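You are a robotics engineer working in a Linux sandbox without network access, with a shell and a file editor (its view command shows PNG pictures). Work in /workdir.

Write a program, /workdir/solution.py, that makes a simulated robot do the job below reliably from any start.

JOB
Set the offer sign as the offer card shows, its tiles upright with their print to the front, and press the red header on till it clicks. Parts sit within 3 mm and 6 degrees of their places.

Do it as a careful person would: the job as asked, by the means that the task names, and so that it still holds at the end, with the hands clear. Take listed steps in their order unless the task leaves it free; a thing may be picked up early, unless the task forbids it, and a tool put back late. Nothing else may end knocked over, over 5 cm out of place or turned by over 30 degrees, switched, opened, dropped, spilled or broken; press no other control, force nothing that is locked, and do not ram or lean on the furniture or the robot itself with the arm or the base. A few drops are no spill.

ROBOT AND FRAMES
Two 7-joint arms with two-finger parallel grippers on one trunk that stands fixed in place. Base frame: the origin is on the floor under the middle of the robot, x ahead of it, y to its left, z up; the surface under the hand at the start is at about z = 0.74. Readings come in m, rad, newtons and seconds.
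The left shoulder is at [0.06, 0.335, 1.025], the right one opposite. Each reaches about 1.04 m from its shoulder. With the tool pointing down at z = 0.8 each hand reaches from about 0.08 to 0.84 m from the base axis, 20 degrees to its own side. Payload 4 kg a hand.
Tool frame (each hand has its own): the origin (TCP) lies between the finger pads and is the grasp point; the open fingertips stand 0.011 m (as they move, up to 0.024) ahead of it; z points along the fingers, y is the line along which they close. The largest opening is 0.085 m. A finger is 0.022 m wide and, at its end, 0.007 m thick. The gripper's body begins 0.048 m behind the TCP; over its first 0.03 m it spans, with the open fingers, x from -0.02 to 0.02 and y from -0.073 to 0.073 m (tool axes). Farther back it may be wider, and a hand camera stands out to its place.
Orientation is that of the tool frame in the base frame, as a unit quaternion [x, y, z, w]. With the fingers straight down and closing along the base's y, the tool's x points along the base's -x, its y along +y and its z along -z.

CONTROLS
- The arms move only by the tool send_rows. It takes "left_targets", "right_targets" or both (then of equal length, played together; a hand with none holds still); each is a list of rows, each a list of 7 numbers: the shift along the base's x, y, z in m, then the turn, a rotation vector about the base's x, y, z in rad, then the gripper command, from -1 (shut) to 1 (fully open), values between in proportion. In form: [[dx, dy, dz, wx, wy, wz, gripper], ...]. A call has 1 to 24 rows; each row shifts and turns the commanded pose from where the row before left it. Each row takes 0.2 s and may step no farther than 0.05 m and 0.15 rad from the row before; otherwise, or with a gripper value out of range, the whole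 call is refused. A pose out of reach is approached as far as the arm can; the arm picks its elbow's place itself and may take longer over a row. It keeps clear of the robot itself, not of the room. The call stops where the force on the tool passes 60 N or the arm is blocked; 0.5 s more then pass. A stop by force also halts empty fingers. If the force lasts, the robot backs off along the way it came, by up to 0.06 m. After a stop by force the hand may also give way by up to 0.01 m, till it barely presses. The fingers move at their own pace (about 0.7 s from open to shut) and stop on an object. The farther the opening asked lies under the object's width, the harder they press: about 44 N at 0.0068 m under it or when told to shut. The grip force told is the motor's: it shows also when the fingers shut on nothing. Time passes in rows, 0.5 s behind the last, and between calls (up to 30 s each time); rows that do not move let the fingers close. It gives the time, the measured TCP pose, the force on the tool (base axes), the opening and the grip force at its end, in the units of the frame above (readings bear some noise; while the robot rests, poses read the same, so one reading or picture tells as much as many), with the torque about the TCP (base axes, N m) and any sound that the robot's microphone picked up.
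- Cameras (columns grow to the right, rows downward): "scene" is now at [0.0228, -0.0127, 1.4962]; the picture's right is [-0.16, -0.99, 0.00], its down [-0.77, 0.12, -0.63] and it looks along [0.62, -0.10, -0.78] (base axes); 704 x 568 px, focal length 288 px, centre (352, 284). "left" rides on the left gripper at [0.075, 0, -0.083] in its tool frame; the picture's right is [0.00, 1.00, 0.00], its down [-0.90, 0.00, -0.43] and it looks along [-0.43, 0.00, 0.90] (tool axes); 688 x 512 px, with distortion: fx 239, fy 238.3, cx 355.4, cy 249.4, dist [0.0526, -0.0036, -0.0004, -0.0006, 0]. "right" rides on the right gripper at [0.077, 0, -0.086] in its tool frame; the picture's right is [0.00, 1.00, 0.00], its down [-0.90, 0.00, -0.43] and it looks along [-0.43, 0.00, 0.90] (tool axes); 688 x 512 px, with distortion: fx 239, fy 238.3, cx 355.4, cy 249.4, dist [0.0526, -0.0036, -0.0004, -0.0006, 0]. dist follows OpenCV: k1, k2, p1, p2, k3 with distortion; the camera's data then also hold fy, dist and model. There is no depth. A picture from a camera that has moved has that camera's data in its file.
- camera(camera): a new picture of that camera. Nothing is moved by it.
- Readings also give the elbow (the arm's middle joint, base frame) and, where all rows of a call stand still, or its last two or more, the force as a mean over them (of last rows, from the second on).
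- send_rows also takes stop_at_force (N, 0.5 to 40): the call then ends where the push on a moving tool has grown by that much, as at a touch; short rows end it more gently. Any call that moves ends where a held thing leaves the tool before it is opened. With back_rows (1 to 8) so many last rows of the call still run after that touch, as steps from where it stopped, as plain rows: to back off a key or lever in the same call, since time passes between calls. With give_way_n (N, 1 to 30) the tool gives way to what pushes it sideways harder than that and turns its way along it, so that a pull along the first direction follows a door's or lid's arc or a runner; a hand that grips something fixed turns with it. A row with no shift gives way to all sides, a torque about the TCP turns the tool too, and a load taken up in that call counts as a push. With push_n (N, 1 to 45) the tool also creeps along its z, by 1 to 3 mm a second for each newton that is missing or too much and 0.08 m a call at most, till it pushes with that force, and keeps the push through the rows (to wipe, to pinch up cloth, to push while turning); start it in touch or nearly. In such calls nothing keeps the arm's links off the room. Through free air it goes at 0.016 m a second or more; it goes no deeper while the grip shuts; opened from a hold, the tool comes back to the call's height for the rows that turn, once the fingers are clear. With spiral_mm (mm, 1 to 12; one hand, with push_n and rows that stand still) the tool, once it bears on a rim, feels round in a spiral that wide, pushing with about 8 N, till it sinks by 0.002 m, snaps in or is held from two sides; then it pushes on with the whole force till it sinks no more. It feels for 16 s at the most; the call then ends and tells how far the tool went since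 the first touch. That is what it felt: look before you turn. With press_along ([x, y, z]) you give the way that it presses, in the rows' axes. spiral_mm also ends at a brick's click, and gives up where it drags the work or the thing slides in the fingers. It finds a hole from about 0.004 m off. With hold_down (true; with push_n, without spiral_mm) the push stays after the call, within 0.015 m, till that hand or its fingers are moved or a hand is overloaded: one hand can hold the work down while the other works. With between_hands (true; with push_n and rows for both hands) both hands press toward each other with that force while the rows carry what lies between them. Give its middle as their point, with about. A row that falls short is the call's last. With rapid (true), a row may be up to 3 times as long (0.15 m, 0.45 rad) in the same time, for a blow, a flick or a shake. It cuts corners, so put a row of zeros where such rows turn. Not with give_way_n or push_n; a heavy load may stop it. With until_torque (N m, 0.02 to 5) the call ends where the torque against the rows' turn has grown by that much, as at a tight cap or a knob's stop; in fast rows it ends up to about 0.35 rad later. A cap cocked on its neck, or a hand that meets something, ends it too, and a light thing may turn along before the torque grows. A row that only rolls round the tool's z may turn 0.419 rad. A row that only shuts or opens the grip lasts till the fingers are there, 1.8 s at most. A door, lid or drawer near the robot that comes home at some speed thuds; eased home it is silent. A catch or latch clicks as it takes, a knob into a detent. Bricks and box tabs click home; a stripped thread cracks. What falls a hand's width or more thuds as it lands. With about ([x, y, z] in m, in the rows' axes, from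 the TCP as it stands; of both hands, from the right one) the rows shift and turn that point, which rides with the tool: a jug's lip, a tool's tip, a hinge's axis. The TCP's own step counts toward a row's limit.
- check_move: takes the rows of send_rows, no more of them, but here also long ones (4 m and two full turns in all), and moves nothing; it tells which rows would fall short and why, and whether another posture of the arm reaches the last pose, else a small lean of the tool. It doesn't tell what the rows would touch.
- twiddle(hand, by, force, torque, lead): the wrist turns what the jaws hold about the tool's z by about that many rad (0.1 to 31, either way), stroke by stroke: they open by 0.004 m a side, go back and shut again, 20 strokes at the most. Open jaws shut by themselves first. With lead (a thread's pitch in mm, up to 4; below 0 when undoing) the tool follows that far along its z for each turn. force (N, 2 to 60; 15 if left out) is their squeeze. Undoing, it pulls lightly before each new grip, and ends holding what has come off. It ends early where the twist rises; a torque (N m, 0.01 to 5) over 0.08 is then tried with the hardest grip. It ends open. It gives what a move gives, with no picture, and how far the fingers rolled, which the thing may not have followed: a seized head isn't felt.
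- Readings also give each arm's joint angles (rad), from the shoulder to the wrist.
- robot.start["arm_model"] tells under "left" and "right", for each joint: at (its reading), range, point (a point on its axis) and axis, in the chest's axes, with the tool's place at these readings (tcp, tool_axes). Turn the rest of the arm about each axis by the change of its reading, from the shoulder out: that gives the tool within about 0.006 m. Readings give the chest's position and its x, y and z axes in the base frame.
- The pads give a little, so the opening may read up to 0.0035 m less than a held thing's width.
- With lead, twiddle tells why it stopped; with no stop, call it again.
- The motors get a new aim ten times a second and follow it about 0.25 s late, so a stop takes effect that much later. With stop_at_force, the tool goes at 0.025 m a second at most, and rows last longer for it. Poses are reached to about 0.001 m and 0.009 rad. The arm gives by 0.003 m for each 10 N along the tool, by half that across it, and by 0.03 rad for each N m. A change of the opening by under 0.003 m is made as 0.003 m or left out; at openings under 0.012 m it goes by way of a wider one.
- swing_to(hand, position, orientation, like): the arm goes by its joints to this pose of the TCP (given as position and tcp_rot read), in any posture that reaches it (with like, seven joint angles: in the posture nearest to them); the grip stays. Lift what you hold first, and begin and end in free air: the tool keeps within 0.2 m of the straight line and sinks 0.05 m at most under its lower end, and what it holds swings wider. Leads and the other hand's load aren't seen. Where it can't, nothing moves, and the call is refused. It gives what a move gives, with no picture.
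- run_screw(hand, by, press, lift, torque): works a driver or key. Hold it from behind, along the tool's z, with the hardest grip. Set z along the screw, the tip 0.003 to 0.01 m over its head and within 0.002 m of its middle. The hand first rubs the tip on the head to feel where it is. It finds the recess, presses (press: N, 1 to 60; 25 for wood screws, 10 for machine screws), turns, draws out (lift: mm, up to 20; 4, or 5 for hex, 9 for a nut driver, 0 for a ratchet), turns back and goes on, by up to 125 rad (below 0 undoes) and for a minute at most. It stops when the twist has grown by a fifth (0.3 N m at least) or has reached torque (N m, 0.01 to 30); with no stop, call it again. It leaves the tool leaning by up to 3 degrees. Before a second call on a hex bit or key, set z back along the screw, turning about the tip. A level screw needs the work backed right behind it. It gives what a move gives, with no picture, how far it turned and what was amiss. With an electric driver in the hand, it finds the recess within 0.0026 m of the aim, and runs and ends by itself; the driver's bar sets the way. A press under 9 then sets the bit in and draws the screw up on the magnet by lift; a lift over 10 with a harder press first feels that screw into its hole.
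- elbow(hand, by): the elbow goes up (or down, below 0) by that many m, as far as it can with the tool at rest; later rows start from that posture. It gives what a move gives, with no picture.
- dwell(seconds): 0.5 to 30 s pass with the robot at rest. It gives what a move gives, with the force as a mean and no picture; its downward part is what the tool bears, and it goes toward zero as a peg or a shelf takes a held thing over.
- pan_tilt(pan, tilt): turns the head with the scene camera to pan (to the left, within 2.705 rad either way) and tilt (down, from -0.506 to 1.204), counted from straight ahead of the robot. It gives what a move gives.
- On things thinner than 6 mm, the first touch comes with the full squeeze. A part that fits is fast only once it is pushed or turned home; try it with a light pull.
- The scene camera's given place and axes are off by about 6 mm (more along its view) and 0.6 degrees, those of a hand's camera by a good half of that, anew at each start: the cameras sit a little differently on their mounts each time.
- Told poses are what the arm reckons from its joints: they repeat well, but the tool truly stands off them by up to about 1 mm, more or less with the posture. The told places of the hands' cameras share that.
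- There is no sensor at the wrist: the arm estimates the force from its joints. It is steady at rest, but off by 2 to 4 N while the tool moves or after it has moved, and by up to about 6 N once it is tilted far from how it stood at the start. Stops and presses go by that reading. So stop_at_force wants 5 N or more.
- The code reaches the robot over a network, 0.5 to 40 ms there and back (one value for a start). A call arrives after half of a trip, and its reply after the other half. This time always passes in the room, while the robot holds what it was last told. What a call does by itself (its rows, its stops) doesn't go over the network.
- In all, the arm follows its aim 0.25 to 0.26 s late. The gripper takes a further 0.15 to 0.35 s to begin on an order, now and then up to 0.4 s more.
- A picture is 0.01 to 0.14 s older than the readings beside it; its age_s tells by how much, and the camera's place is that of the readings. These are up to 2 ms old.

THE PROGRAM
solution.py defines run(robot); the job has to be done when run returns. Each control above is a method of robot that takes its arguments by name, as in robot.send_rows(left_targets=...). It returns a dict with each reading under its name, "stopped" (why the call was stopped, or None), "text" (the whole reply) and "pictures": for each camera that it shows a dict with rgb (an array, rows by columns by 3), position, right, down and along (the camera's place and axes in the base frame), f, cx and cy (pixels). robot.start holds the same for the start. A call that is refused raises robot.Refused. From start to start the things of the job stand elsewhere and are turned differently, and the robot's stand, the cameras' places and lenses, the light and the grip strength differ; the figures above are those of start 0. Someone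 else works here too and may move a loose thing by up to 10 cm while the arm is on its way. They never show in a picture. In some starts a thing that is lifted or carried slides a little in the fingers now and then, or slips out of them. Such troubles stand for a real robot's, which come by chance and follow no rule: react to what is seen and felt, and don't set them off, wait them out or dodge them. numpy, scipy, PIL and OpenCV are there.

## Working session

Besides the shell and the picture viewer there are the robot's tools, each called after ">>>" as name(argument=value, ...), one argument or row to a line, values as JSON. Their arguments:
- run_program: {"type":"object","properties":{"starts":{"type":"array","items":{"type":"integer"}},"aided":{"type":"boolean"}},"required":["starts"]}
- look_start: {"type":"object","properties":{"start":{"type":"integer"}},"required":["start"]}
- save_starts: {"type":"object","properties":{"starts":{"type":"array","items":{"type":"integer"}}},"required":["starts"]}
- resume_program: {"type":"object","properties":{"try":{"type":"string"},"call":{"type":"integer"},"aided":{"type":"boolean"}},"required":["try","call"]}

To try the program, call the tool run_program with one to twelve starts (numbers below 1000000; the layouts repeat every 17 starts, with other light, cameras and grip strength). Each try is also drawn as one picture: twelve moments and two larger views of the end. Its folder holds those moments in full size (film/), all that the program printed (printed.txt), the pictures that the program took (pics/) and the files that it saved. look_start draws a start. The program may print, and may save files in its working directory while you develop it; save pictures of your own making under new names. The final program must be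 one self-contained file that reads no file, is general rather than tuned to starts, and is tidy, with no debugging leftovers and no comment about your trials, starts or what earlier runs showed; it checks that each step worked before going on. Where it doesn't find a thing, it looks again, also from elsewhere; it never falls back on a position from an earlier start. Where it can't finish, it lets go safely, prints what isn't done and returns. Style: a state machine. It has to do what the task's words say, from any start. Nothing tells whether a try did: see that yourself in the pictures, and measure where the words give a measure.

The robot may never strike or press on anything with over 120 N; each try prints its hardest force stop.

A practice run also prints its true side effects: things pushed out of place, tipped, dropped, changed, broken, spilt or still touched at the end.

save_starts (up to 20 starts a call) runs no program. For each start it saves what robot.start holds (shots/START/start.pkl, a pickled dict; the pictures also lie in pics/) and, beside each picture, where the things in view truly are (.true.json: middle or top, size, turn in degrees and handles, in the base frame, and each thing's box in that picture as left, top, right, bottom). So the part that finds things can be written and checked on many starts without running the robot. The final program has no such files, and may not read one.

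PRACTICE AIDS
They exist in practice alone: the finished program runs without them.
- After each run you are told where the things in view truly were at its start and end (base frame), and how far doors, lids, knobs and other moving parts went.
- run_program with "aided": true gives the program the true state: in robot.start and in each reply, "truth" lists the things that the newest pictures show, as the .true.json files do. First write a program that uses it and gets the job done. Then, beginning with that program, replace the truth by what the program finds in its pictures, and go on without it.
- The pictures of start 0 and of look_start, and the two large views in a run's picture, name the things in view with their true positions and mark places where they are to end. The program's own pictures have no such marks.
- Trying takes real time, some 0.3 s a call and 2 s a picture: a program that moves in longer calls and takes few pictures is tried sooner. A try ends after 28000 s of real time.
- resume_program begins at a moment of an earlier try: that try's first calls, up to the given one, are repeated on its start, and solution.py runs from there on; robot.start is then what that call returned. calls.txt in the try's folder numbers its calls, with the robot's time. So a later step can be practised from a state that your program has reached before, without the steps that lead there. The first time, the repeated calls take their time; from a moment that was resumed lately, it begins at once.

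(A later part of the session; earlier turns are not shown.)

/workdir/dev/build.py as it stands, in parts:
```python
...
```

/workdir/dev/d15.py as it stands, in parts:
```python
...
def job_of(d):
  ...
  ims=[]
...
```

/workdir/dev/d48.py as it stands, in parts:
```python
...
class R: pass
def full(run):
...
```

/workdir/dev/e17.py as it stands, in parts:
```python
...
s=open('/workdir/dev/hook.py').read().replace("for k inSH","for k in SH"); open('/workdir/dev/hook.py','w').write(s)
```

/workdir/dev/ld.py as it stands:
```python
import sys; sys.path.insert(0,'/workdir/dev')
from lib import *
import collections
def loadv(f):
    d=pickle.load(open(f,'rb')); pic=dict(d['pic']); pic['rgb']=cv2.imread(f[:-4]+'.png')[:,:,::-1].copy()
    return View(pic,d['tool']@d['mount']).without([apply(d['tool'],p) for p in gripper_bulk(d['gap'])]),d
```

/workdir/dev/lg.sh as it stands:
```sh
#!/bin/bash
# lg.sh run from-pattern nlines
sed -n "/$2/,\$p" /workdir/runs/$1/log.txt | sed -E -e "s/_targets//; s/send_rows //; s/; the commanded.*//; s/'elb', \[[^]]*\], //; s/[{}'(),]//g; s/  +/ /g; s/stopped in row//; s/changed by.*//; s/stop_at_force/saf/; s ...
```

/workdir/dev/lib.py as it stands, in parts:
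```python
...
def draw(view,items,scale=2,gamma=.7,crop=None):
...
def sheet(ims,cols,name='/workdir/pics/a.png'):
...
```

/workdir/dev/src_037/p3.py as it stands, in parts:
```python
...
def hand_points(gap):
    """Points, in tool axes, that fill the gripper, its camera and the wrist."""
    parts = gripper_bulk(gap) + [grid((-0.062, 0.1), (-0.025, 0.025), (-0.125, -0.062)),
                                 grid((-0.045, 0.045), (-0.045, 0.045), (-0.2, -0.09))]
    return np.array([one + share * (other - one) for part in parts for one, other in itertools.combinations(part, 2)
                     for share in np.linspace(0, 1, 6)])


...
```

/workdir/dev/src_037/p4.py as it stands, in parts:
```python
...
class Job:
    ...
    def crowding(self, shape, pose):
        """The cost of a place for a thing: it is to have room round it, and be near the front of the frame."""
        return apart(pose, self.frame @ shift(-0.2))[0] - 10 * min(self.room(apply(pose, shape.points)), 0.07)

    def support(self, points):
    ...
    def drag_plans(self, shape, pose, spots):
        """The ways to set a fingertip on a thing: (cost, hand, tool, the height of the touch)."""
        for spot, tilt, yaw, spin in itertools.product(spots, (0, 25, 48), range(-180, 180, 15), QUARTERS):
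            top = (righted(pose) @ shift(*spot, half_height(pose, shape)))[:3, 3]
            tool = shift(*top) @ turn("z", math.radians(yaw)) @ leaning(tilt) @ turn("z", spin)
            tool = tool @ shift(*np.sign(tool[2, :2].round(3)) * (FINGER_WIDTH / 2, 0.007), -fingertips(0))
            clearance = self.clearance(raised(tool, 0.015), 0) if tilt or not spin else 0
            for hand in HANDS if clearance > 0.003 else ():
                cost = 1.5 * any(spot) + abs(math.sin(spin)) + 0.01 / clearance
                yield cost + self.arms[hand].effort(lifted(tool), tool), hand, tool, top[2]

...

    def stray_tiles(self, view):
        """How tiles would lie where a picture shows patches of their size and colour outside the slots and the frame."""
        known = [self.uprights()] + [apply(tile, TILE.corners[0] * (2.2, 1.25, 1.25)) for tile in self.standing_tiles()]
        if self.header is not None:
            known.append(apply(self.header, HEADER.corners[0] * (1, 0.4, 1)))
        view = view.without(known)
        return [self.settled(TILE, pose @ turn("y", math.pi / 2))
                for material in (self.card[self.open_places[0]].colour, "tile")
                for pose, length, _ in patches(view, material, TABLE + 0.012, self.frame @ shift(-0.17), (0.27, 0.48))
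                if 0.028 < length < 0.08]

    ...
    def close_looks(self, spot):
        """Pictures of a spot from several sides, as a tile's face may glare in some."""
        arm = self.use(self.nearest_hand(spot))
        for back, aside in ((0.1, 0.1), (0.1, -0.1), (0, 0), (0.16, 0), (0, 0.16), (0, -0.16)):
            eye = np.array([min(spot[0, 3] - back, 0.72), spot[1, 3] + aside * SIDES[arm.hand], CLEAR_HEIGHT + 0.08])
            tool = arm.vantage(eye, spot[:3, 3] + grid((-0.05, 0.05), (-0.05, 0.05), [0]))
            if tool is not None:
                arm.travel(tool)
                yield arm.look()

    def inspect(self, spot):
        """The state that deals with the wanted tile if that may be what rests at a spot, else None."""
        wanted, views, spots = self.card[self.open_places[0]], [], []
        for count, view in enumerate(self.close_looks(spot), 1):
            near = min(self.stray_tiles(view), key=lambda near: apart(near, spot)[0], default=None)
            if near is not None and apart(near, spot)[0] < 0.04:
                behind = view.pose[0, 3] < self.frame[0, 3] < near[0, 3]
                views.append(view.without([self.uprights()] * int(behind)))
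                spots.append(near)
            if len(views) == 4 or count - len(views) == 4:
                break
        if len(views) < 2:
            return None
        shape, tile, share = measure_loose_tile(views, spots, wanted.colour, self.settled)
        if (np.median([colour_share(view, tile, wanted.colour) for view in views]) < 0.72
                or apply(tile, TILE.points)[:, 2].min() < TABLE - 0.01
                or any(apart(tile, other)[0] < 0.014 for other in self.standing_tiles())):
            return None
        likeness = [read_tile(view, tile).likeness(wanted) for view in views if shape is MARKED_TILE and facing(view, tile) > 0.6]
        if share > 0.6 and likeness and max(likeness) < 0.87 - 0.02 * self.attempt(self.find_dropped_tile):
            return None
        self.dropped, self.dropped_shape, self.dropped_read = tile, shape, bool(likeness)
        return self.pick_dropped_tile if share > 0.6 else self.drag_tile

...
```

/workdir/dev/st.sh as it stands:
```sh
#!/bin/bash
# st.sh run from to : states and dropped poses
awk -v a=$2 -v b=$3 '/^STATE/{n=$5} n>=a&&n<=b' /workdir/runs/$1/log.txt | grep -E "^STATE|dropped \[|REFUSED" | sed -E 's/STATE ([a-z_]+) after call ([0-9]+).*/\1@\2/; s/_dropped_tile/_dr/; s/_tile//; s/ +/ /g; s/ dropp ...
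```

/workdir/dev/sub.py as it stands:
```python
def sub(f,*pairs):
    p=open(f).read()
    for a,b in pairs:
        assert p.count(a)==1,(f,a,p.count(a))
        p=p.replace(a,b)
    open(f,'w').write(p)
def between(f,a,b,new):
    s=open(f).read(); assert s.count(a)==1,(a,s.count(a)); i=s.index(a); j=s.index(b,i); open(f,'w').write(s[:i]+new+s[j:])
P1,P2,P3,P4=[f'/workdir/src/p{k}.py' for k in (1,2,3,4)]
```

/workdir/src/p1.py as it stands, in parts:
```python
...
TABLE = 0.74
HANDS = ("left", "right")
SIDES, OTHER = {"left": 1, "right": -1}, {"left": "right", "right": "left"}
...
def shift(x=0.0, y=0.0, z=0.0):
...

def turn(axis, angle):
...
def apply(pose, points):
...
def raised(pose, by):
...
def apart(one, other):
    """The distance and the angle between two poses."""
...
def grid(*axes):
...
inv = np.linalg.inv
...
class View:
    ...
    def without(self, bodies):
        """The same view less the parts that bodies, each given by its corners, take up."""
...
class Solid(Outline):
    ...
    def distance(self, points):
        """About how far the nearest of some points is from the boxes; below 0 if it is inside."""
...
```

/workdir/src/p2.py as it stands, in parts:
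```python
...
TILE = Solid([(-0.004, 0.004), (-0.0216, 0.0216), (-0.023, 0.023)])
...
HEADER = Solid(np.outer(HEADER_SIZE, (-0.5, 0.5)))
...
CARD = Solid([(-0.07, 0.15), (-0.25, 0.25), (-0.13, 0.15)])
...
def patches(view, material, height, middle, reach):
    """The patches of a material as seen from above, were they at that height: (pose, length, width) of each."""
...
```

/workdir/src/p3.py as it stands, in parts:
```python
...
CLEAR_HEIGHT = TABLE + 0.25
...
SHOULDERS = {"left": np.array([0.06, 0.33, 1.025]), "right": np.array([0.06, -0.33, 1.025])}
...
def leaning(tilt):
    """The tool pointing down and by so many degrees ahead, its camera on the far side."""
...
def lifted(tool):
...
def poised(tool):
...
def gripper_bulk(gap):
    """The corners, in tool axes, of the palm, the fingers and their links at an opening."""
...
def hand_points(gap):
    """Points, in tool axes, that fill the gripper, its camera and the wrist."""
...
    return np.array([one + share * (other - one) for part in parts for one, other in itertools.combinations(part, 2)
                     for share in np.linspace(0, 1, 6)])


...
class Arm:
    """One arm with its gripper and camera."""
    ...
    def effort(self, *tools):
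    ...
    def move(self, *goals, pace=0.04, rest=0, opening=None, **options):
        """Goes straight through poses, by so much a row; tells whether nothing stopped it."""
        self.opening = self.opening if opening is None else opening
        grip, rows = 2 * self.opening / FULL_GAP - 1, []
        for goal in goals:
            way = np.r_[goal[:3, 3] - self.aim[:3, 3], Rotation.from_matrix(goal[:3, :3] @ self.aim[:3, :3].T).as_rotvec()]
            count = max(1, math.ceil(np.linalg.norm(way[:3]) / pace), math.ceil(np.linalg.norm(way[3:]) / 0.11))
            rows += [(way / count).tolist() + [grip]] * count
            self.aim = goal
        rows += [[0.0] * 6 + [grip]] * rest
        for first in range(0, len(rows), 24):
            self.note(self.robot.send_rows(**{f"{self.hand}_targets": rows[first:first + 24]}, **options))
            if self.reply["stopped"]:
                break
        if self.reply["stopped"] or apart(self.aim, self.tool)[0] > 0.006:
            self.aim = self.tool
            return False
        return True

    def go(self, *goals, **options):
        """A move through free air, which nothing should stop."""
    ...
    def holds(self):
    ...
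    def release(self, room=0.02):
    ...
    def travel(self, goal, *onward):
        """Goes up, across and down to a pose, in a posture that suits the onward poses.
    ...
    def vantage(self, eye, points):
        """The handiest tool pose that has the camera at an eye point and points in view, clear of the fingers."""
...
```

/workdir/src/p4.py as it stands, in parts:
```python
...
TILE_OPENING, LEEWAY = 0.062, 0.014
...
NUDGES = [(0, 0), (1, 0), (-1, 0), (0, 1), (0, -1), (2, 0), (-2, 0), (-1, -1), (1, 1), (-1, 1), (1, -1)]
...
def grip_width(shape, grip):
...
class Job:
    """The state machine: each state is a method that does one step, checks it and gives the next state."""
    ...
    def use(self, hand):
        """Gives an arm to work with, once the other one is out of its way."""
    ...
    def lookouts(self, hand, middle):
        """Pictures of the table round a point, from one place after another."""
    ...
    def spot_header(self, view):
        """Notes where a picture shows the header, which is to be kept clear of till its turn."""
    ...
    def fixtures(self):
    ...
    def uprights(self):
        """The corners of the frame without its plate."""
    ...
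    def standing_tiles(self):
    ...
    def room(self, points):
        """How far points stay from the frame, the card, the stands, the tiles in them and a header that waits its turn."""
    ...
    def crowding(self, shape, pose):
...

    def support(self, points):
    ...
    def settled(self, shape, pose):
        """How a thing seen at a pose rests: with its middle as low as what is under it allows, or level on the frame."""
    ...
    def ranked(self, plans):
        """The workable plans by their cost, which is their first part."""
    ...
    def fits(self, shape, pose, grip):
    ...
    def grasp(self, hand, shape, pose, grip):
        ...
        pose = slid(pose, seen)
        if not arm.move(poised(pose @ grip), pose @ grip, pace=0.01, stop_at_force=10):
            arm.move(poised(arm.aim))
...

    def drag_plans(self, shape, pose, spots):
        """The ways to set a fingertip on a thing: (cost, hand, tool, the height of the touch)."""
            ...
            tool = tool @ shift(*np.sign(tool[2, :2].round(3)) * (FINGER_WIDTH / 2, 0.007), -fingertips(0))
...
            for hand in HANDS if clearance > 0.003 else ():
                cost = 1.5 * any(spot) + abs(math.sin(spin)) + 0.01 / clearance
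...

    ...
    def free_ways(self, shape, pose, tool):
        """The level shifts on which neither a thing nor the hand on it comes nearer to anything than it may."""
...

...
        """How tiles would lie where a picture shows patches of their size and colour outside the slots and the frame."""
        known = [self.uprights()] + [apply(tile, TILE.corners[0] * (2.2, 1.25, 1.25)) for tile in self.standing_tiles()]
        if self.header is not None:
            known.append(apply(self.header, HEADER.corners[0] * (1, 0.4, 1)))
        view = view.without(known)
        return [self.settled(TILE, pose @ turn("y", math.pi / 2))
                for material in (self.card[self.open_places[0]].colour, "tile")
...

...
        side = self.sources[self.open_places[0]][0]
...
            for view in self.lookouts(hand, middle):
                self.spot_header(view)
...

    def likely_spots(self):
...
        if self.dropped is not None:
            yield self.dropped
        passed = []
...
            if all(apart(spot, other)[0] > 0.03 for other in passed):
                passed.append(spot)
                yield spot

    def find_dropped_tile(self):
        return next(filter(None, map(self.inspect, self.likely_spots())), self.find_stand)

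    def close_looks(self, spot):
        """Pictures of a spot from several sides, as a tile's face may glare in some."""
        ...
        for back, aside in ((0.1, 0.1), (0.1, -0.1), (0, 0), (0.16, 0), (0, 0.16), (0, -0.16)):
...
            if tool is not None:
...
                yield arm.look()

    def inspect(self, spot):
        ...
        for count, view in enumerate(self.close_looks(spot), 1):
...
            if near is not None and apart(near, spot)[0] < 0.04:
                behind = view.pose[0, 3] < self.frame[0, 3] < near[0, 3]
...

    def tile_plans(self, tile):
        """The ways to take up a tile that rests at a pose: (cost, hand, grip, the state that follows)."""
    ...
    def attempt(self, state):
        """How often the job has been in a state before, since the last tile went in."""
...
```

```bash
cd /workdir && python3 - <<'EOF'
import sys
sys.path.insert(0,'dev')
from sub import *
sub(P3, ('''    parts = gripper_bulk(gap) + [grid((-0.062, 0.1), (-0.025, 0.025), (-0.125, -0.062)),
                                 grid((-0.045, 0.045), (-0.045, 0.045), (-0.2, -0.09))]
''','''    parts = gripper_bulk(gap) + [grid((-0.062, 0.1), (-0.025, 0.025), (-0.125, -0.062))]
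    parts += [grid((-0.045, 0.045), (-0.045, 0.045), span) for span in ((-0.2, -0.09), (-0.34, -0.22))]
'''))
between(P4,'    def stray_tiles(self, view):','    def find_dropped_tile(self):','''    def stray_tiles(self, view, middle, reach):
        """How tiles would lie where a picture shows patches of their size and colour outside the slots and the frame."""
        known = [self.uprights()] + [apply(tile, TILE.corners[0] * (2.2, 1.25, 1.25)) for tile in self.standing_tiles()]
        if self.header is not None:
            known.append(apply(self.header, HEADER.corners[0] * (1, 0.4, 1)))
        view = view.without(known)
        return [self.settled(TILE, pose @ turn("y", math.pi / 2))
                for material in (self.card[self.open_places[0]].colour, "tile")
                for pose, length, _ in patches(view, material, TABLE + 0.012, middle, reach) if 0.028 < length < 0.08]

    def stray_spots(self):
        """Where pictures show something like the wanted tile: first before and beside the frame, then behind it."""
        side = self.sources[self.open_places[0]][0]
        for hand, middle in ((side, self.frame @ shift(-0.1, 0.12 * SIDES[side])), (OTHER[side], self.frame)):
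            for view in self.lookouts(hand, middle):
                self.spot_header(view)
                yield from self.stray_tiles(view, self.frame @ shift(-0.17), (0.27, 0.48))
        for view in self.close_looks(self.frame @ shift(0.12)):
            yield from self.stray_tiles(view, self.frame @ shift(0.12, -0.14), (0.13, 0.29))

    def likely_spots(self):
        """Where the wanted tile may be: where it was left, then each spot that shows something like it."""
        if self.dropped is not None:
            yield self.dropped
        passed = []
        for spot in self.stray_spots():
            if all(apart(spot, other)[0] > 0.03 for other in passed):
                passed.append(spot)
                yield spot

''')
sub(P4,('''            eye = np.array([min(spot[0, 3] - back, 0.72), spot[1, 3] + aside * SIDES[arm.hand], CLEAR_HEIGHT + 0.08])
            tool = arm.vantage(eye, spot[:3, 3] + grid((-0.05, 0.05), (-0.05, 0.05), [0]))
            if tool is not None:
                arm.travel(tool)
''','''            x, y = min(spot[0, 3] - back, self.frame[0, 3] + 0.05), spot[1, 3] + aside * SIDES[arm.hand]
            tool = arm.vantage(np.array([x, y, CLEAR_HEIGHT + 0.08]), spot[:3, 3] + grid((-0.05, 0.05), (-0.05, 0.05), [0]))
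            if tool is not None:
                self.use(arm.hand).travel(tool)
'''),
('''            near = min(self.stray_tiles(view), key=lambda near: apart(near, spot)[0], default=None)
''','''            near = min(self.stray_tiles(view, spot, (0.12, 0.12)), key=lambda near: apart(near, spot)[0], default=None)
'''),
('''            clearance = self.clearance(raised(tool, 0.015), 0) if tilt or not spin else 0
''','''            over = raised(tool, 0.015)
            clearance = min(self.clearance(over, 0), self.clearance(poised(over), 0)) if tilt or not spin else 0
'''),
('''        """The cost of a place for a thing: it is to have room round it, and be near the front of the frame."""
        return apart(pose, self.frame @ shift(-0.2))[0] - 10 * min(self.room(apply(pose, shape.points)), 0.07)
''','''        """The cost of a place for a thing: it is to have room round it, and be near the frame's front and in easy reach."""
        reach = min(math.dist(pose[:2, 3], shoulder[:2]) for shoulder in SHOULDERS.values())
        return (apart(pose, self.frame @ shift(-0.2))[0] + 3 * max(0, reach - 0.72)
                - 10 * min(self.room(apply(pose, shape.points)), 0.07))
'''))
EOF
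cat > dev/d49.py <<'EOF'
import sys; sys.path.insert(0,'/workdir/dev')
from d48 import *
rng=np.random.default_rng(1)
for run in sys.argv[1:]:
    J=full(run); print(run,J.frame[:2,3]); t0=time.time()
    for dx in (0.19,0.15,0.11,0.075):
        row=''
        for dy in (0.1,0.03,-0.04,-0.12):
            tile=J.settled(TILE,J.frame@shift(dx,dy,0.004)@turn('z',rng.uniform(0,6.28))@turn('y',math.pi/2))
            if J.room(apply(raised(tile,.003),TILE.points))<0: row+='x'.ljust(22); continue
            J.dropped_read=True; s=''
            for k in range(4):
                p=next((p for p in J.ranked(J.tile_plans(tile)) if J.fits(TILE,tile,p[2])),None)
                if p: s+=f'P{p[0]:.1f}'; break
                p=J.ranked(J.drag_plans(TILE,tile,0.014*np.array(NUDGES[:5])))
                if not p: s+='-'; break
                _,hand,tool,top=p[0]; J.arm=J.arms[hand]
                way=min(J.free_ways(TILE,tile,tool),key=lambda w:10*J.crowding(TILE,w@tile)); tile=way@tile; s+=hand[0]
            row+=(s+' %.2f %.2f'%tuple(tile[:2,3]-J.frame[:2,3])).ljust(22)
        print(dx,'\t',row,flush=True)
    print(time.time()-t0)
EOF
(timeout 570 python3 dev/d49.py 034_start42 034_start41 > /tmp/a.txt 2>&1 &) ; timeout 570 python3 dev/d49.py 032_start39; sleep 30; cat /tmp/a.txt
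```

```text
032_start39 [ 0.769  -0.0588]
0.19 	 x                     x                     - 0.19 -0.04          rrrr 0.15 -0.09       
0.15 	 x                     x                     rrrr 0.15 -0.08       rP12.0 0.15 -0.09     
0.11 	 lP5.6 0.05 0.24       - 0.11 0.03           - 0.11 -0.04          rrrr 0.15 -0.09       
0.075 	 lP7.0 0.03 0.20       x                     - 0.08 -0.04          rrrr 0.15 -0.09       
159.2999279499054
034_start42 [ 0.6686 -0.0601]
0.19 	 x                     x                     P6.7 0.19 -0.04       P6.4 0.19 -0.12       
0.15 	 x                     x                     rP5.4 0.15 -0.16      P5.5 0.15 -0.12       
0.11 	 llll 0.10 0.11        rP6.4 0.14 -0.04      rP5.8 0.14 -0.12      P5.3 0.11 -0.12       
0.075 	 lP5.8 0.09 0.13       x                     rP4.9 0.08 -0.19      rP4.5 0.08 -0.25      
67.94032692909241
034_start41 [ 0.7207 -0.0102]
0.19 	 x                     x                     rrP5.5 0.12 -0.22     P8.0 0.19 -0.12       
0.15 	 x                     x                     rP5.5 0.15 -0.19      rP5.8 0.11 -0.22      
0.11 	 llP4.6 0.06 0.21      - 0.11 0.03           rP5.8 0.11 -0.19      rP6.0 0.11 -0.21      
0.075 	 lP5.3 0.04 0.18       x                     x                     rrrr 0.11 -0.22       
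78.99244356155396
```

```bash
cd /workdir && python3 dev/build.py dev && cat > dev/x8.py <<'EOF'
import random
_carry=Job.carry_tile
def carry_tile(self):
    n=12-len(self.open_places); seed=int(self.frame[0,3]*1e7)
    if n==4: raise SystemExit
    if self.attempt(self.carry_tile)>0 or not self.arm.holds(): return _carry(self)
    arm=self.arm; rng=random.Random(seed+n)
    for _ in range(50):
        tool=self.frame@shift(rng.uniform(.05,.12),rng.uniform(-.13,.09),0.22)@turn('z',-SIDES[arm.hand]*rng.uniform(0,.8))@leaning(40)
        if arm.effort(lifted(tool),tool)<6: break
    arm.travel(tool); arm.release(); arm.go(lifted(tool))
    self.robot.notes.append(f'DROP{n}')
    return self.recover
carry_tile.__name__='carry_tile'; Job.carry_tile=carry_tile
EOF
```

```text
1794 lines
```

>>> run_program(
  starts=[118],
)

```text
start 118: the program ran to its end; ended at 561 s after 314 calls; force stops 0; side effects: none; picture: runs/039_start118/film.png
truly, at the start (base frame, m): letter n tile middle [0.589, 0.268, 0.769], turned -90.0 degrees; figure seven tile middle [0.589, 0.198, 0.769], turned -90.0 degrees; letter s tile middle [0.59, 0.128, 0.769], turned -90.0 degrees; stroke tile middle [0.674, 0.269, 0.769], turned -90.0 degrees; letter d tile middle [0.675, 0.129, 0.769], turned -90.0 degrees; letter l tile middle [0.759, 0.27, 0.769], turned -90.0 degrees; letter p tile middle [0.537, -0.293, 0.769], turned -72.0 degrees; letter y tile middle [0.56, -0.359, 0.769], turned -72.0 degrees; rupee tile middle [0.582, -0.426, 0.769], turned -72.0 degrees; letter i tile middle [0.618, -0.266, 0.769], turned -72.0 degrees; figure nine tile middle [0.64, -0.332, 0.769], turned -72.0 degrees; letter o tile middle [0.662, -0.399, 0.769], turned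 -72.0 degrees; red sign header middle [0.518, -0.061, 0.759], turned -76.0 degrees; figure six tile middle [0.674, 0.199, 0.769], turned -90.0 degrees; tile stand middle [0.674, 0.199, 0.748], turned -90.0 degrees
truly, at the end (base frame, m): letter n tile middle [0.67, -0.034, 0.831], turned -90.0 degrees; figure seven tile middle [0.67, -0.034, 0.785], turned -90.0 degrees; letter s tile middle [0.67, -0.137, 0.877], turned -90.0 degrees; stroke tile middle [0.67, -0.136, 0.785], turned -90.0 degrees; letter d tile middle [0.67, 0.016, 0.877], turned -90.0 degrees; letter l tile middle [0.67, -0.085, 0.831], turned -90.0 degrees; letter p tile middle [0.67, -0.086, 0.877], turned -90.0 degrees; letter y tile middle [0.67, -0.136, 0.831], turned -90.0 degrees; rupee tile middle [0.67, 0.017, 0.785], turned -90.0 degrees; letter i tile middle [0.67, -0.034, 0.877], turned -90.0 degrees; figure nine tile middle [0.67, -0.086, 0.785], turned -90.0 degrees; letter o tile middle [0.67, 0.018, 0.831], turned -90.0 degrees; red sign header middle [0.67, -0.06, 0.925], turned -90.0 degrees; tile stand middle [0.64, -0.332, 0.748], turned -72.0 degrees; figure six tile middle [0.674, 0.199, 0.769], turned -90.0 degrees; red bumper middle [0.57, -0.59, 0.751], turned -90.0 degrees
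The sign is set and the header is on.
t 560.6 calls 314 elb 0.3591 cpu 20 #307 press_header: snap
```

```bash
cd /workdir && grep "^STATE pick_tile" runs/039_start118/log.txt | sed -n 8,10p && cat > dev/x9.py <<'EOF'
_run=Job.run
def job_run(self):
    for a in self.arms.values(): a.aim=a.tool
    _run(self)
Job.run=job_run
EOF
f=$(grep "^STATE pick_tile.*open 4" runs/039_start118/log.txt | head -1 | awk '{printf "runs/039_start118/s%03d_pick_tile.pkl",$5}'); python3 dev/build.py dev dev/x9.py resume=$f
```

```text
STATE pick_tile after call 169 t 317.2 open 5
STATE pick_tile after call 189 t 348.6 open 4
STATE pick_tile after call 209 t 381.0 open 3
resume at call 189 pick_tile
1802 lines
```

>>> resume_program(
  try="038_start118",
  call=205,
)

```text
start 118: the program ran to its end; ended at 2109 s after 1036 calls; force stops 0; side effects: none; picture: runs/040_start118/film.png
truly, at the start (base frame, m): letter n tile middle [0.589, 0.268, 0.769], turned -90.0 degrees; figure seven tile middle [0.589, 0.198, 0.769], turned -90.0 degrees; letter s tile middle [0.59, 0.128, 0.769], turned -90.0 degrees; stroke tile middle [0.674, 0.269, 0.769], turned -90.0 degrees; letter d tile middle [0.675, 0.129, 0.769], turned -90.0 degrees; letter l tile middle [0.759, 0.27, 0.769], turned -90.0 degrees; letter p tile middle [0.537, -0.293, 0.769], turned -72.0 degrees; letter y tile middle [0.56, -0.359, 0.769], turned -72.0 degrees; rupee tile middle [0.582, -0.426, 0.769], turned -72.0 degrees; letter i tile middle [0.618, -0.266, 0.769], turned -72.0 degrees; figure nine tile middle [0.64, -0.332, 0.769], turned -72.0 degrees; letter o tile middle [0.662, -0.399, 0.769], turned -72.0 degrees; red sign header middle [0.518, -0.061, 0.759], turned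 -76.0 degrees; figure six tile middle [0.674, 0.199, 0.769], turned -90.0 degrees; tile stand middle [0.674, 0.199, 0.748], turned -90.0 degrees
truly, at the end (base frame, m): letter n tile middle [0.67, -0.035, 0.831], turned -90.0 degrees; figure seven tile middle [0.67, -0.034, 0.785], turned -90.0 degrees; letter s tile middle [0.59, 0.128, 0.769], turned -90.0 degrees; stroke tile middle [0.67, -0.137, 0.785], turned -90.0 degrees; letter d tile middle [0.785, 0.004, 0.744], turned 109.0 degrees; letter l tile middle [0.67, -0.085, 0.831], turned -90.0 degrees; letter p tile middle [0.537, -0.293, 0.769], turned -72.0 degrees; letter y tile middle [0.67, -0.137, 0.831], turned -90.0 degrees; rupee tile middle [0.67, 0.017, 0.785], turned -90.0 degrees; letter i tile middle [0.618, -0.266, 0.769], turned -72.0 degrees; figure nine tile middle [0.669, -0.085, 0.785], turned -90.0 degrees; letter o tile middle [0.67, 0.017, 0.831], turned -90.0 degrees; red sign header middle [0.518, -0.061, 0.759], turned -76.0 degrees; tile stand middle [0.64, -0.332, 0.748], turned -72.0 degrees; figure six tile middle [0.674, 0.199, 0.769], turned -90.0 degrees; red bumper middle [0.57, -0.59, 0.751], turned -90.0 degrees
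Not done: 4 of the tiles and the header couldn't be set (the step 'find_dropped_tile' keeps failing).
t 2108.7 calls 1225 elb 0.339 cpu 100 pick; drag; pick; drag; pick; drag; pick; drag; pick; drag; pick; drag; pick; drag; pick; drag
```

```bash
cd /workdir && dev/st.sh 040_start118 0 700 | cut -c1-260 | head -8; dev/lg.sh 040_start118 "STATE pick_dropped_tile" 22
```

```text
pick@190 find_dr@193  
 [0.7823 0.0033 0.744 ] [-0. -0. 1.] True True pick_dr@350 drag@350 find_dr@358  
 [0.7826 0.0034 0.744 ] [-0. -0. 1.] True True pick_dr@474 drag@474 find_dr@482  
 [0.782 0.0028 0.744 ] [-0. -0. 1.] True True pick_dr@537 drag@537 find_dr@545  
 [ 0.7135 -0.1512 0.7693] [-1. -0. -0.] False False pick_dr@685 drag@685 find_dr@691  
 [ 0.7137 -0.1496 0.7693] [-1. -0.01 0. ] False False 
STATE pick_dropped_tile after call 350 t 644.9 open 4
STATE drag_tile after call 350 t 644.9 open 4
 #351 left: 3 t 654.1 l [0.5595 0.0568 1.0489] F [-1.3 1.6 -2.6] gap 0.0621 [0.2 1.1 0.1] 
 #352 swing_to t 660.9 l [0.4497 0.2819 1.0795] F [-2.1 -0.3 -0.4] gap 0.0621 [-0.2 0.9 0.1] 
 #353 left: 2 t 661.9 l [0.4497 0.2818 1.0795] F [-2.2 -0.4 -0.5] gap 0.0621 [-0.2 0.9 0.1] 
 #354 swing_to t 668.7 r [0.5604 -0.035 1.0505] F [-2.1 -0.3 2.1] gap 0.0568 [-1.0 1.0 0.2] 
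 #355 right: 10 t 671.4 r [0.7729 -0.0352 0.8377] F [-1.0 0.0 1.5] gap 0.0 [-1.0 1.0 0.2] 
 #356 right: 6 saf: 6 t 674.1 r [0.7789 -0.0089 0.7892] F [-1.7 -0.6 3.2] gap 0.0 [-1.0 0.9 0.2] 
 #357 right: 7 saf: 6 t 676.1 r [0.7799 -0.0092 0.7683] F [-1.9 0.5 7.2] gap 0.0 [-1.0 0.9 0.2] 
 #358 right: 3 t 678.0 r [0.7732 -0.0344 0.8365] F [-1.7 -0.2 2.9] gap 0.0 [-1.0 1.0 0.2] 
STATE find_dropped_tile after call 358 t 678.0 open 4
 #359 right: 5 t 679.5 r [0.7734 -0.0341 0.9894] F [-1.5 -0.2 2.2] gap 0.0 [-0.9 1.2 -0.1] 
 #360 swing_to t 681.9 r [0.6753 -0.1603 0.9901] F [-1.3 -0.3 2.3] gap 0.0 [-0.5 0.8 0.1] 
 #361 right: 2 t 682.8 r [0.676 -0.1601 0.9696] F [-1.0 -0.6 1.9] gap 0.0 [-0.5 0.7 0.2] 
 #362 look v362_find_dropped_tile_r
 #363 right: 2 t 683.9 r [0.6757 -0.1603 0.9898] F [-1.7 -0.1 1.2] gap 0.0 [-0.5 0.8 0.1] 
 #364 swing_to t 687.6 r [0.6955 -0.0806 0.9993] F [-0.3 -0.6 1.4] gap 0.0 [0.5 1.4 0.1] 
 #365 right: 2 t 688.5 r [0.6955 -0.0809 0.9989] F [-0.4 -0.6 1.5] gap 0.0 [0.5 1.4 0.1] 
 #366 look v366_find_dropped_tile_r
 #367 swing_to t 690.5 r [0.6972 -0.1512 0.9907] F [-1.6 -1.1 0.4] gap 0.0 [0.1 1.0 0.4] 
 #368 right: 2 t 691.5 r [0.6973 -0.1522 0.9742] F [-0.8 -0.7 1.9] gap 0.0 [0.1 0.9 0.4] 
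 #369 look v369_find_dropped_tile_r
```

```bash
cd /workdir && for r in runs/03[1-6]_start* runs/040_start118; do [ -f $r/log.txt ] && awk -v r=$r '/^STATE/{s=$2} s=="drag_tile" && /stop_at_force.: 6/{print r, $0}' $r/log.txt | sed -E "s/runs.//; s/send_rows//; s/_targets//; s/'elb'.*\]\)//; s/[{}'(),]//g; s/stopped in row//; s/; the comm.*//; s/stop_at_force/saf/; s/(left|right) hand:.*/STOP/" | cut -c1-130 | awk 'NR%2==0'; done | head -30; dev/st.sh 040_start118 0 1300 | cut -c1-200 | sed -n 7,10p; ls runs/040_start118 | grep "^v.*png" | sed 's/_.*_/_/; s/.png//' | sort -V | tr '\n' ' ' | cut -c1-1500
```

```text
031_start35   #70  right: 16 saf: 6 t 176.6 r [0.571 -0.2496 0.8098] F [-0.1 0.4 2.1] gap 0.0   8 STOP
031_start38   #171  left: 17 saf: 6 t 340.5 l [0.5759 0.1832 0.8249] F [1.0 -3.1 1.3] gap 0.0   9 STOP
031_start38   #390  left: 14 saf: 6 t 737.0 l [0.586 0.3195 0.8197] F [-0.6 -2.1 1.6] gap 0.0   7 STOP
031_start38   #416  left: 14 saf: 6 t 789.7 l [0.5859 0.3143 0.8191] F [2.0 -0.9 0.4] gap 0.0   7 STOP
031_start39   #219  left: 10 saf: 6 t 396.3 l [0.7937 0.3787 0.8017] F [-0.5 -2.1 1.8] gap 0.0   4 STOP
031_start39   #268  left: 7 saf: 6 t 465.4 l [0.7932 0.3728 0.7741] F [0.8 -0.7 4.5] gap 0.0   
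031_start39   #521  right: 7 saf: 6 t 862.2 r [0.4438 -0.0614 0.766] F [0.6 -0.9 2.0] gap 0.0   
031_start42   #375  right: 7 saf: 6 t 693.6 r [0.5869 -0.267 0.7827] F [2.5 0.4 1.7] gap 0.0   
031_start42   #457  left: 9 saf: 6 t 843.8 l [0.6364 0.0875 0.7846] F [0.0 -0.2 -0.3] gap 0.0   7 STOP
031_start42   #810  right: 7 saf: 6 t 1477.1 r [0.4693 -0.2203 0.7847] F [2.8 -0.7 0.7] gap 0.0   
031_start42   #1011  right: 7 saf: 6 t 1812.1 r [0.5158 -0.2336 0.782] F [2.1 0.5 0.8] gap 0.0   
031_start42   #1058  right: 16 saf: 6 t 1899.0 r [0.5806 -0.2691 0.8151] F [1.3 0.4 1.9] gap 0.0   10 STOP
031_start42   #1082  right: 8 saf: 6 t 1944.7 r [0.6442 -0.2599 0.8143] F [2.0 0.2 1.1] gap 0.0   3 STOP
031_start44   #1013  right: 7 saf: 6 t 1880.5 r [0.534 -0.2241 0.7824] F [-0.6 0.1 1.4] gap 0.0   
031_start44   #1203  left: 9 saf: 6 t 2185.6 l [0.752 0.2729 0.7675] F [-1.0 -1.5 1.2] gap 0.0   
031_start44   #1484  right: 7 saf: 6 t 2642.3 r [0.5132 -0.3805 0.7846] F [1.7 -0.9 1.5] gap 0.0   
031_start44   #1696  right: 14 saf: 6 t 2975.7 r [0.5052 -0.2247 0.8179] F [0.8 0.7 2.7] gap 0.0   8 STOP
032_start44   #551  left: 7 saf: 6 t 1039.4 l [0.3504 -0.0619 0.766] F [-1.2 -2.1 -2.0] gap 0.0   
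033_start34   #324  left: 7 saf: 6 t 618.3 l [0.4883 -0.1119 0.7718] F [-0.4 -1.1 -0.2] gap 0.0   7 STOP
033_start34   #490  right: 7 saf: 6 t 930.8 r [0.4893 -0.113 0.772] F [-0.4 -0.3 -1.8] gap 0.0   7 STOP
033_start40   #73  left: 7 saf: 6 t 165.4 l [0.5831 0.0393 0.7732] F [3.0 1.1 2.0] gap 0.0   7 STOP
034_start41   #185  left: 11 saf: 6 t 339.2 l [0.6014 0.0306 0.7763] F [-0.2 -0.1 1.2] gap 0.0   11 STOP
034_start41   #273  left: 9 saf: 6 t 474.7 l [0.5927 -0.0001 0.7744] F [0.2 -1.2 0.9] gap 0.0   9 STOP
034_start42   #370  left: 8 saf: 6 t 701.6 l [0.6298 0.0732 0.7801] F [0.9 -0.9 -0.8] gap 0.0   8 STOP
034_start42   #408  left: 8 saf: 6 t 755.2 l [0.6193 0.0727 0.7801] F [1.1 0.0 0.3] gap 0.0   8 STOP
034_start42   #446  left: 8 saf: 6 t 808.6 l [0.6173 0.0737 0.7801] F [0.8 -0.3 -0.2] gap 0.0   8 STOP
034_start42   #484  left: 8 saf: 6 t 863.5 l [0.6158 0.0748 0.7792] F [0.4 -0.2 0.3] gap 0.0   8 STOP
034_start42   #505  left: 8 saf: 6 t 898.7 l [0.6135 0.075 0.779] F [-0.4 -0.9 -0.3] gap 0.0   8 STOP
040_start118   #357  right: 7 saf: 6 t 676.1 r [0.7799 -0.0092 0.7683] F [-1.9 0.5 7.2] gap 0.0   
040_start118   #481  right: 7 saf: 6 t 887.6 r [0.7801 -0.0089 0.7681] F [-1.6 -0.4 6.7] gap 0.0   
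 [0.783 0.0034 0.744 ] [-0. -0. 1.] True True pick_dr@959 drag@959 find_dr@967  
 [ 0.7133 -0.1484 0.7693] [-1. -0. 0.] False False pick_dr@1086 drag@1086 find_dr@1092  
 [0.7835 0.0034 0.744 ] [-0. -0. 1.] True True pick_dr@1214 drag@1214 find_dr@1222 
v193_l v197_l v200_l v203_l v206_l v210_l v213_l v216_l v221_r v224_r v227_r v230_r v234_r v238_r v243_l v247_l v251_l v255_l v261_r v264_r v267_r v270_r v274_r v277_r v281_r v284_r v287_r v291_r v297_l v301_l v305_l v309_l v313_l v316_l v320_l v323_l v327_l v333_r v339_l v343_l v346_l v350_l v362_r v366_r v369_r v373_r v379_l v382_l v385_l v388_l v392_l v396_l v399_l v404_r v407_r v410_r v413_r v417_r v421_r v424_r v427_r v430_r v433_r v437_r v440_r v444_r v447_r v450_r v454_r v457_r v463_l v467_l v470_l v474_l v486_r v490_r v493_r v497_r v503_l v506_l v509_l v512_l v516_l v520_l v523_l v526_l v530_l v533_l v537_l v549_r v553_r v556_r v560_r v566_l v569_l v572_l v575_l v578_l v582_l v586_l v592_r v595_r v598_r v601_r v605_r v609_r v612_r v615_r v618_r v621_r v625_r v629_r v632_r v636_r v639_r v643_r v646_r v649_r v653_r v656_r v660_r v664_r v667_r v671_r v674_r v678_r v682_r v685_r v695_r v699_r v702_r v705_r v711_l v714_l v717_l v720_l v724_l v728_l v731_l v736_r v739_r v742_r v745_r v749_r v753_r v756_r v759_r v762_r v765_r v769_r v772_r v775_r v779_r v782_r v786_r v790_r v793_r v797_r v800_r v804_r v808_r v811_r v820_r v824_r v827_r v831_r v835_r v838_r v844_l v847_l v850_l v853_l v857_l v861_l v864_l v869_r v872_r v875_r v878_r v882_r v886_r v891_l v895_l v899_l v903_l v909_r v912_r v915_r v918_r v922_r v925_r v929_r v932_r v935_r v939_r v942_r v948_l v952_l v955_l v959_l v971_r v974_r v977_r v981_r v987_l v990_l v993_l v996_l v1000_l v1003_l v1006_l v1011_r v1014_r v101
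```

```bash
cd /workdir && cat > dev/d50.py <<'EOF'
import sys; sys.path.insert(0,'/workdir/dev')
from d15 import *
run=sys.argv[1]; a,b=map(int,sys.argv[2:4]); ims=[]
for f in sorted(glob.glob(f'runs/{run}/v*_find_dropped_tile*.pkl'),key=lambda p:int(p.split('/')[-1][1:].split('_')[0])):
    n=int(f.split('/')[-1][1:].split('_')[0])
    if a<=n<=b:
        v,d=loadv(f); J=job_of(d)
        s1=J.stray_tiles(v,J.frame@shift(-.17),(.27,.48)); s2=J.stray_tiles(v,J.frame@shift(.12,-.14),(.13,.29))
        u=lambda S:sorted({tuple(s[:2,3].round(2).tolist()) for s in S})
        print(n,d['hand'][0],v.pose[:3,3].round(2),u(s1),'|',u(s2))
        if len(sys.argv)>4 and str(n) in sys.argv[4].split(','): ims.append(draw(v,[(TILE,s) for s in s1+s2],1,.8))
if ims: sheet(ims,2)
EOF
python3 dev/d50.py 040_start118 190 350
```

```text
197 l [0.48 0.06 1.16] [(0.49, 0.03)] | []
200 l [0.39 0.13 1.07] [(0.61, -0.45), (0.63, 0.04), (0.68, -0.43), (0.74, -0.41)] | []
203 l [ 0.39 -0.07  1.07] [(0.64, 0.02)] | []
206 l [0.49 0.03 1.07] [] | []
210 l [0.33 0.03 1.07] [] | []
213 l [ 0.41 -0.02  1.21] [] | []
216 l [0.54 0.11 1.24] [(0.5, 0.01)] | [(0.78, 0.0)]
221 r [ 0.58 -0.05  1.16] [(0.54, -0.15)] | [(0.78, 0.0)]
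224 r [ 0.44 -0.25  1.07] [] | []
227 r [ 0.44 -0.05  1.07] [] | []
230 r [ 0.54 -0.15  1.07] [] | []
234 r [ 0.38 -0.15  1.07] [(0.63, -0.15), (0.63, -0.07)] | []
238 r [0.51 0.02 1.21] [(0.5, -0.01)] | [(0.79, 0.01)]
243 l [0.4  0.1  1.07] [] | []
247 l [ 0.4  -0.1   1.07] [] | []
251 l [ 0.5  -0.    1.07] [] | []
255 l [ 0.34 -0.    1.07] [] | [(0.82, 0.08)]
261 r [ 0.64 -0.1   1.24] [(0.59, -0.27), (0.64, -0.25), (0.71, -0.01), (0.71, 0.04)] | [(0.78, 0.0)]
264 r [ 0.49 -0.37  1.07] [(0.63, 0.03)] | []
267 r [ 0.49 -0.17  1.07] [(0.63, -0.17)] | []
270 r [ 0.59 -0.27  1.07] [(0.55, -0.38), (0.55, -0.34), (0.63, 0.04), (0.71, -0.16)] | [(0.71, -0.16), (0.79, 0.0), (0.81, 0.07)]
274 r [ 0.43 -0.27  1.07] [(0.64, -0.16)] | []
277 r [ 0.54 -0.36  1.07] [(0.56, -0.36), (0.63, 0.03), (0.71, -0.16)] | [(0.71, -0.16), (0.86, 0.07)]
281 r [ 0.54 -0.15  1.07] [] | []
284 r [ 0.64 -0.25  1.07] [(0.56, -0.35), (0.6, -0.31), (0.61, -0.36), (0.63, -0.25), (0.64, -0.25), (0.71, -0.14)] | [(0.71, -0.15)]
287 r [ 0.48 -0.26  1.07] [(0.63, 0.04)] | []
291 r [ 0.64 -0.42  1.07] [(0.56, -0.36), (0.59, -0.31), (0.62, -0.38), (0.71, -0.16)] | [(0.71, -0.17)]
297 l [0.61 0.14 1.07] [(0.71, 0.04)] | [(0.71, 0.04), (0.78, 0.01), (0.81, 0.08)]
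301 l [ 0.61 -0.06  1.07] [(0.63, -0.15), (0.76, 0.0)] | [(0.78, 0.0)]
305 l [0.71 0.04 1.07] [] | [(0.78, 0.0)]
309 l [0.55 0.04 1.07] [] | []
313 l [0.71 0.2  1.07] [(0.65, 0.15)] | [(0.71, -0.15), (0.78, 0.01), (0.81, 0.07)]
316 l [0.61 0.09 1.07] [] | [(0.78, 0.0)]
320 l [ 0.61 -0.11  1.07] [(0.63, -0.17), (0.76, 0.0)] | [(0.78, 0.0)]
323 l [ 0.71 -0.01  1.07] [] | [(0.78, 0.0)]
327 l [ 0.55 -0.01  1.07] [] | []
333 r [ 0.69 -0.16  1.07] [(0.65, -0.26), (0.7, -0.16), (0.71, -0.09)] | [(0.78, 0.0)]
339 l [0.68 0.1  1.07] [(0.71, -0.16)] | [(0.71, -0.16), (0.78, 0.0), (0.78, 0.01)]
343 l [ 0.68 -0.1   1.07] [(0.63, 0.02)] | [(0.78, 0.0)]
346 l [0.72 0.   1.07] [] | [(0.78, 0.0)]
350 l [0.62 0.   1.07] [] | [(0.78, 0.0)]
```

```bash
cd /workdir && cat > dev/d51.py <<'EOF'
import sys; sys.path.insert(0,'/workdir/dev')
from d48 import *
name,d=pickle.load(open(sys.argv[1],'rb')); J=Job.__new__(Job); J.__dict__.update(d); J.visits.clear()
r=R(); r.start=pickle.load(open('shots/0/start.pkl','rb')); J.arms={h:Arm(r,h) for h in HANDS}
for a in J.arms.values(): a.middle=J.frame[1,3]
tile=J.dropped
for c,h,g,o in sorted(J.tile_plans(tile),key=lambda p:p[0])[:14]:
    tool=tile@g; w=grip_width(TILE,g); out=[]
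    for T in (tool,poised(tool)):
        P=apply(T@shift(z=-.002),hand_points(w+LEEWAY))
        out.append([round(1000*s.distance(apply(inv(p),P))) for s,p in J.fixtures()+[(CARD,J.card_place)]]+[round(1000*(P[:,2].min()-TABLE))])
    print(round(c,1),h,o.__name__,tool[:3,2].round(2),tool[:3,0].round(2),out)
EOF
python3 dev/d51.py runs/040_start118/s350_pick_dropped_tile.pkl; python3 dev/d50.py 040_start118 284 339 284,297,333,339 >/dev/null
```

```text
5.3 left shift_tile [ 0.67  0.23 -0.71] [-0.67 -0.23 -0.71] [[-3, 48, 93, 27, -14], [-2, 61, 96, 49, 40]]
5.8 left shift_tile [ 0.23 -0.67 -0.71] [-0.23  0.67 -0.71] [[4, -7, 173, -11, -14], [11, 24, 198, -3, 40]]
5.8 right shift_tile [ 0.58  0.2  -0.79] [-0.74 -0.26 -0.62] [[-2, 41, 93, 12, 2], [-2, 59, 102, 30, 60]]
5.9 right shift_tile [ 0.67  0.23 -0.71] [-0.67 -0.23 -0.71] [[-3, 48, 93, 27, -14], [-2, 61, 96, 49, 40]]
5.9 right shift_tile [ 0.58  0.2  -0.79] [0.74 0.26 0.62] [[-2, 40, 93, 1, 2], [-2, 59, 102, 18, 60]]
6.0 left shift_tile [ 0.58  0.2  -0.79] [-0.74 -0.26 -0.62] [[-2, 41, 93, 12, 2], [-2, 59, 102, 30, 60]]
6.2 left shift_tile [ 0.58  0.2  -0.79] [-0.74 -0.26 -0.62] [[-2, 44, 93, 21, 2], [-2, 61, 102, 38, 60]]
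6.3 left shift_tile [ 0.2  -0.58 -0.79] [ 0.26 -0.74  0.62] [[7, 21, 137, -20, 2], [5, 54, 176, -13, 60]]
6.3 left shift_tile [ 0.58  0.2  -0.79] [0.74 0.26 0.62] [[-2, 40, 93, 1, 2], [-2, 59, 102, 18, 60]]
6.3 right shift_tile [ 0.58  0.2  -0.79] [-0.74 -0.26 -0.62] [[-2, 44, 93, 21, 2], [-2, 61, 102, 38, 60]]
6.3 right shift_tile [ 0.58  0.2  -0.79] [-0.74 -0.26 -0.62] [[-2, 38, 93, 6, 2], [-2, 56, 103, 22, 60]]
6.4 right shift_tile [ 0.58  0.2  -0.79] [0.74 0.26 0.62] [[-2, 38, 93, -9, 2], [-2, 56, 103, 8, 60]]
6.4 right shift_tile [ 0.58  0.2  -0.79] [0.74 0.26 0.62] [[-2, 43, 93, 7, 2], [-2, 61, 102, 27, 60]]
6.4 left shift_tile [ 0.82  0.29 -0.5 ] [-0.47 -0.17 -0.87] [[-2, 47, 93, 18, -33], [-2, 60, 92, 44, 15]]
```

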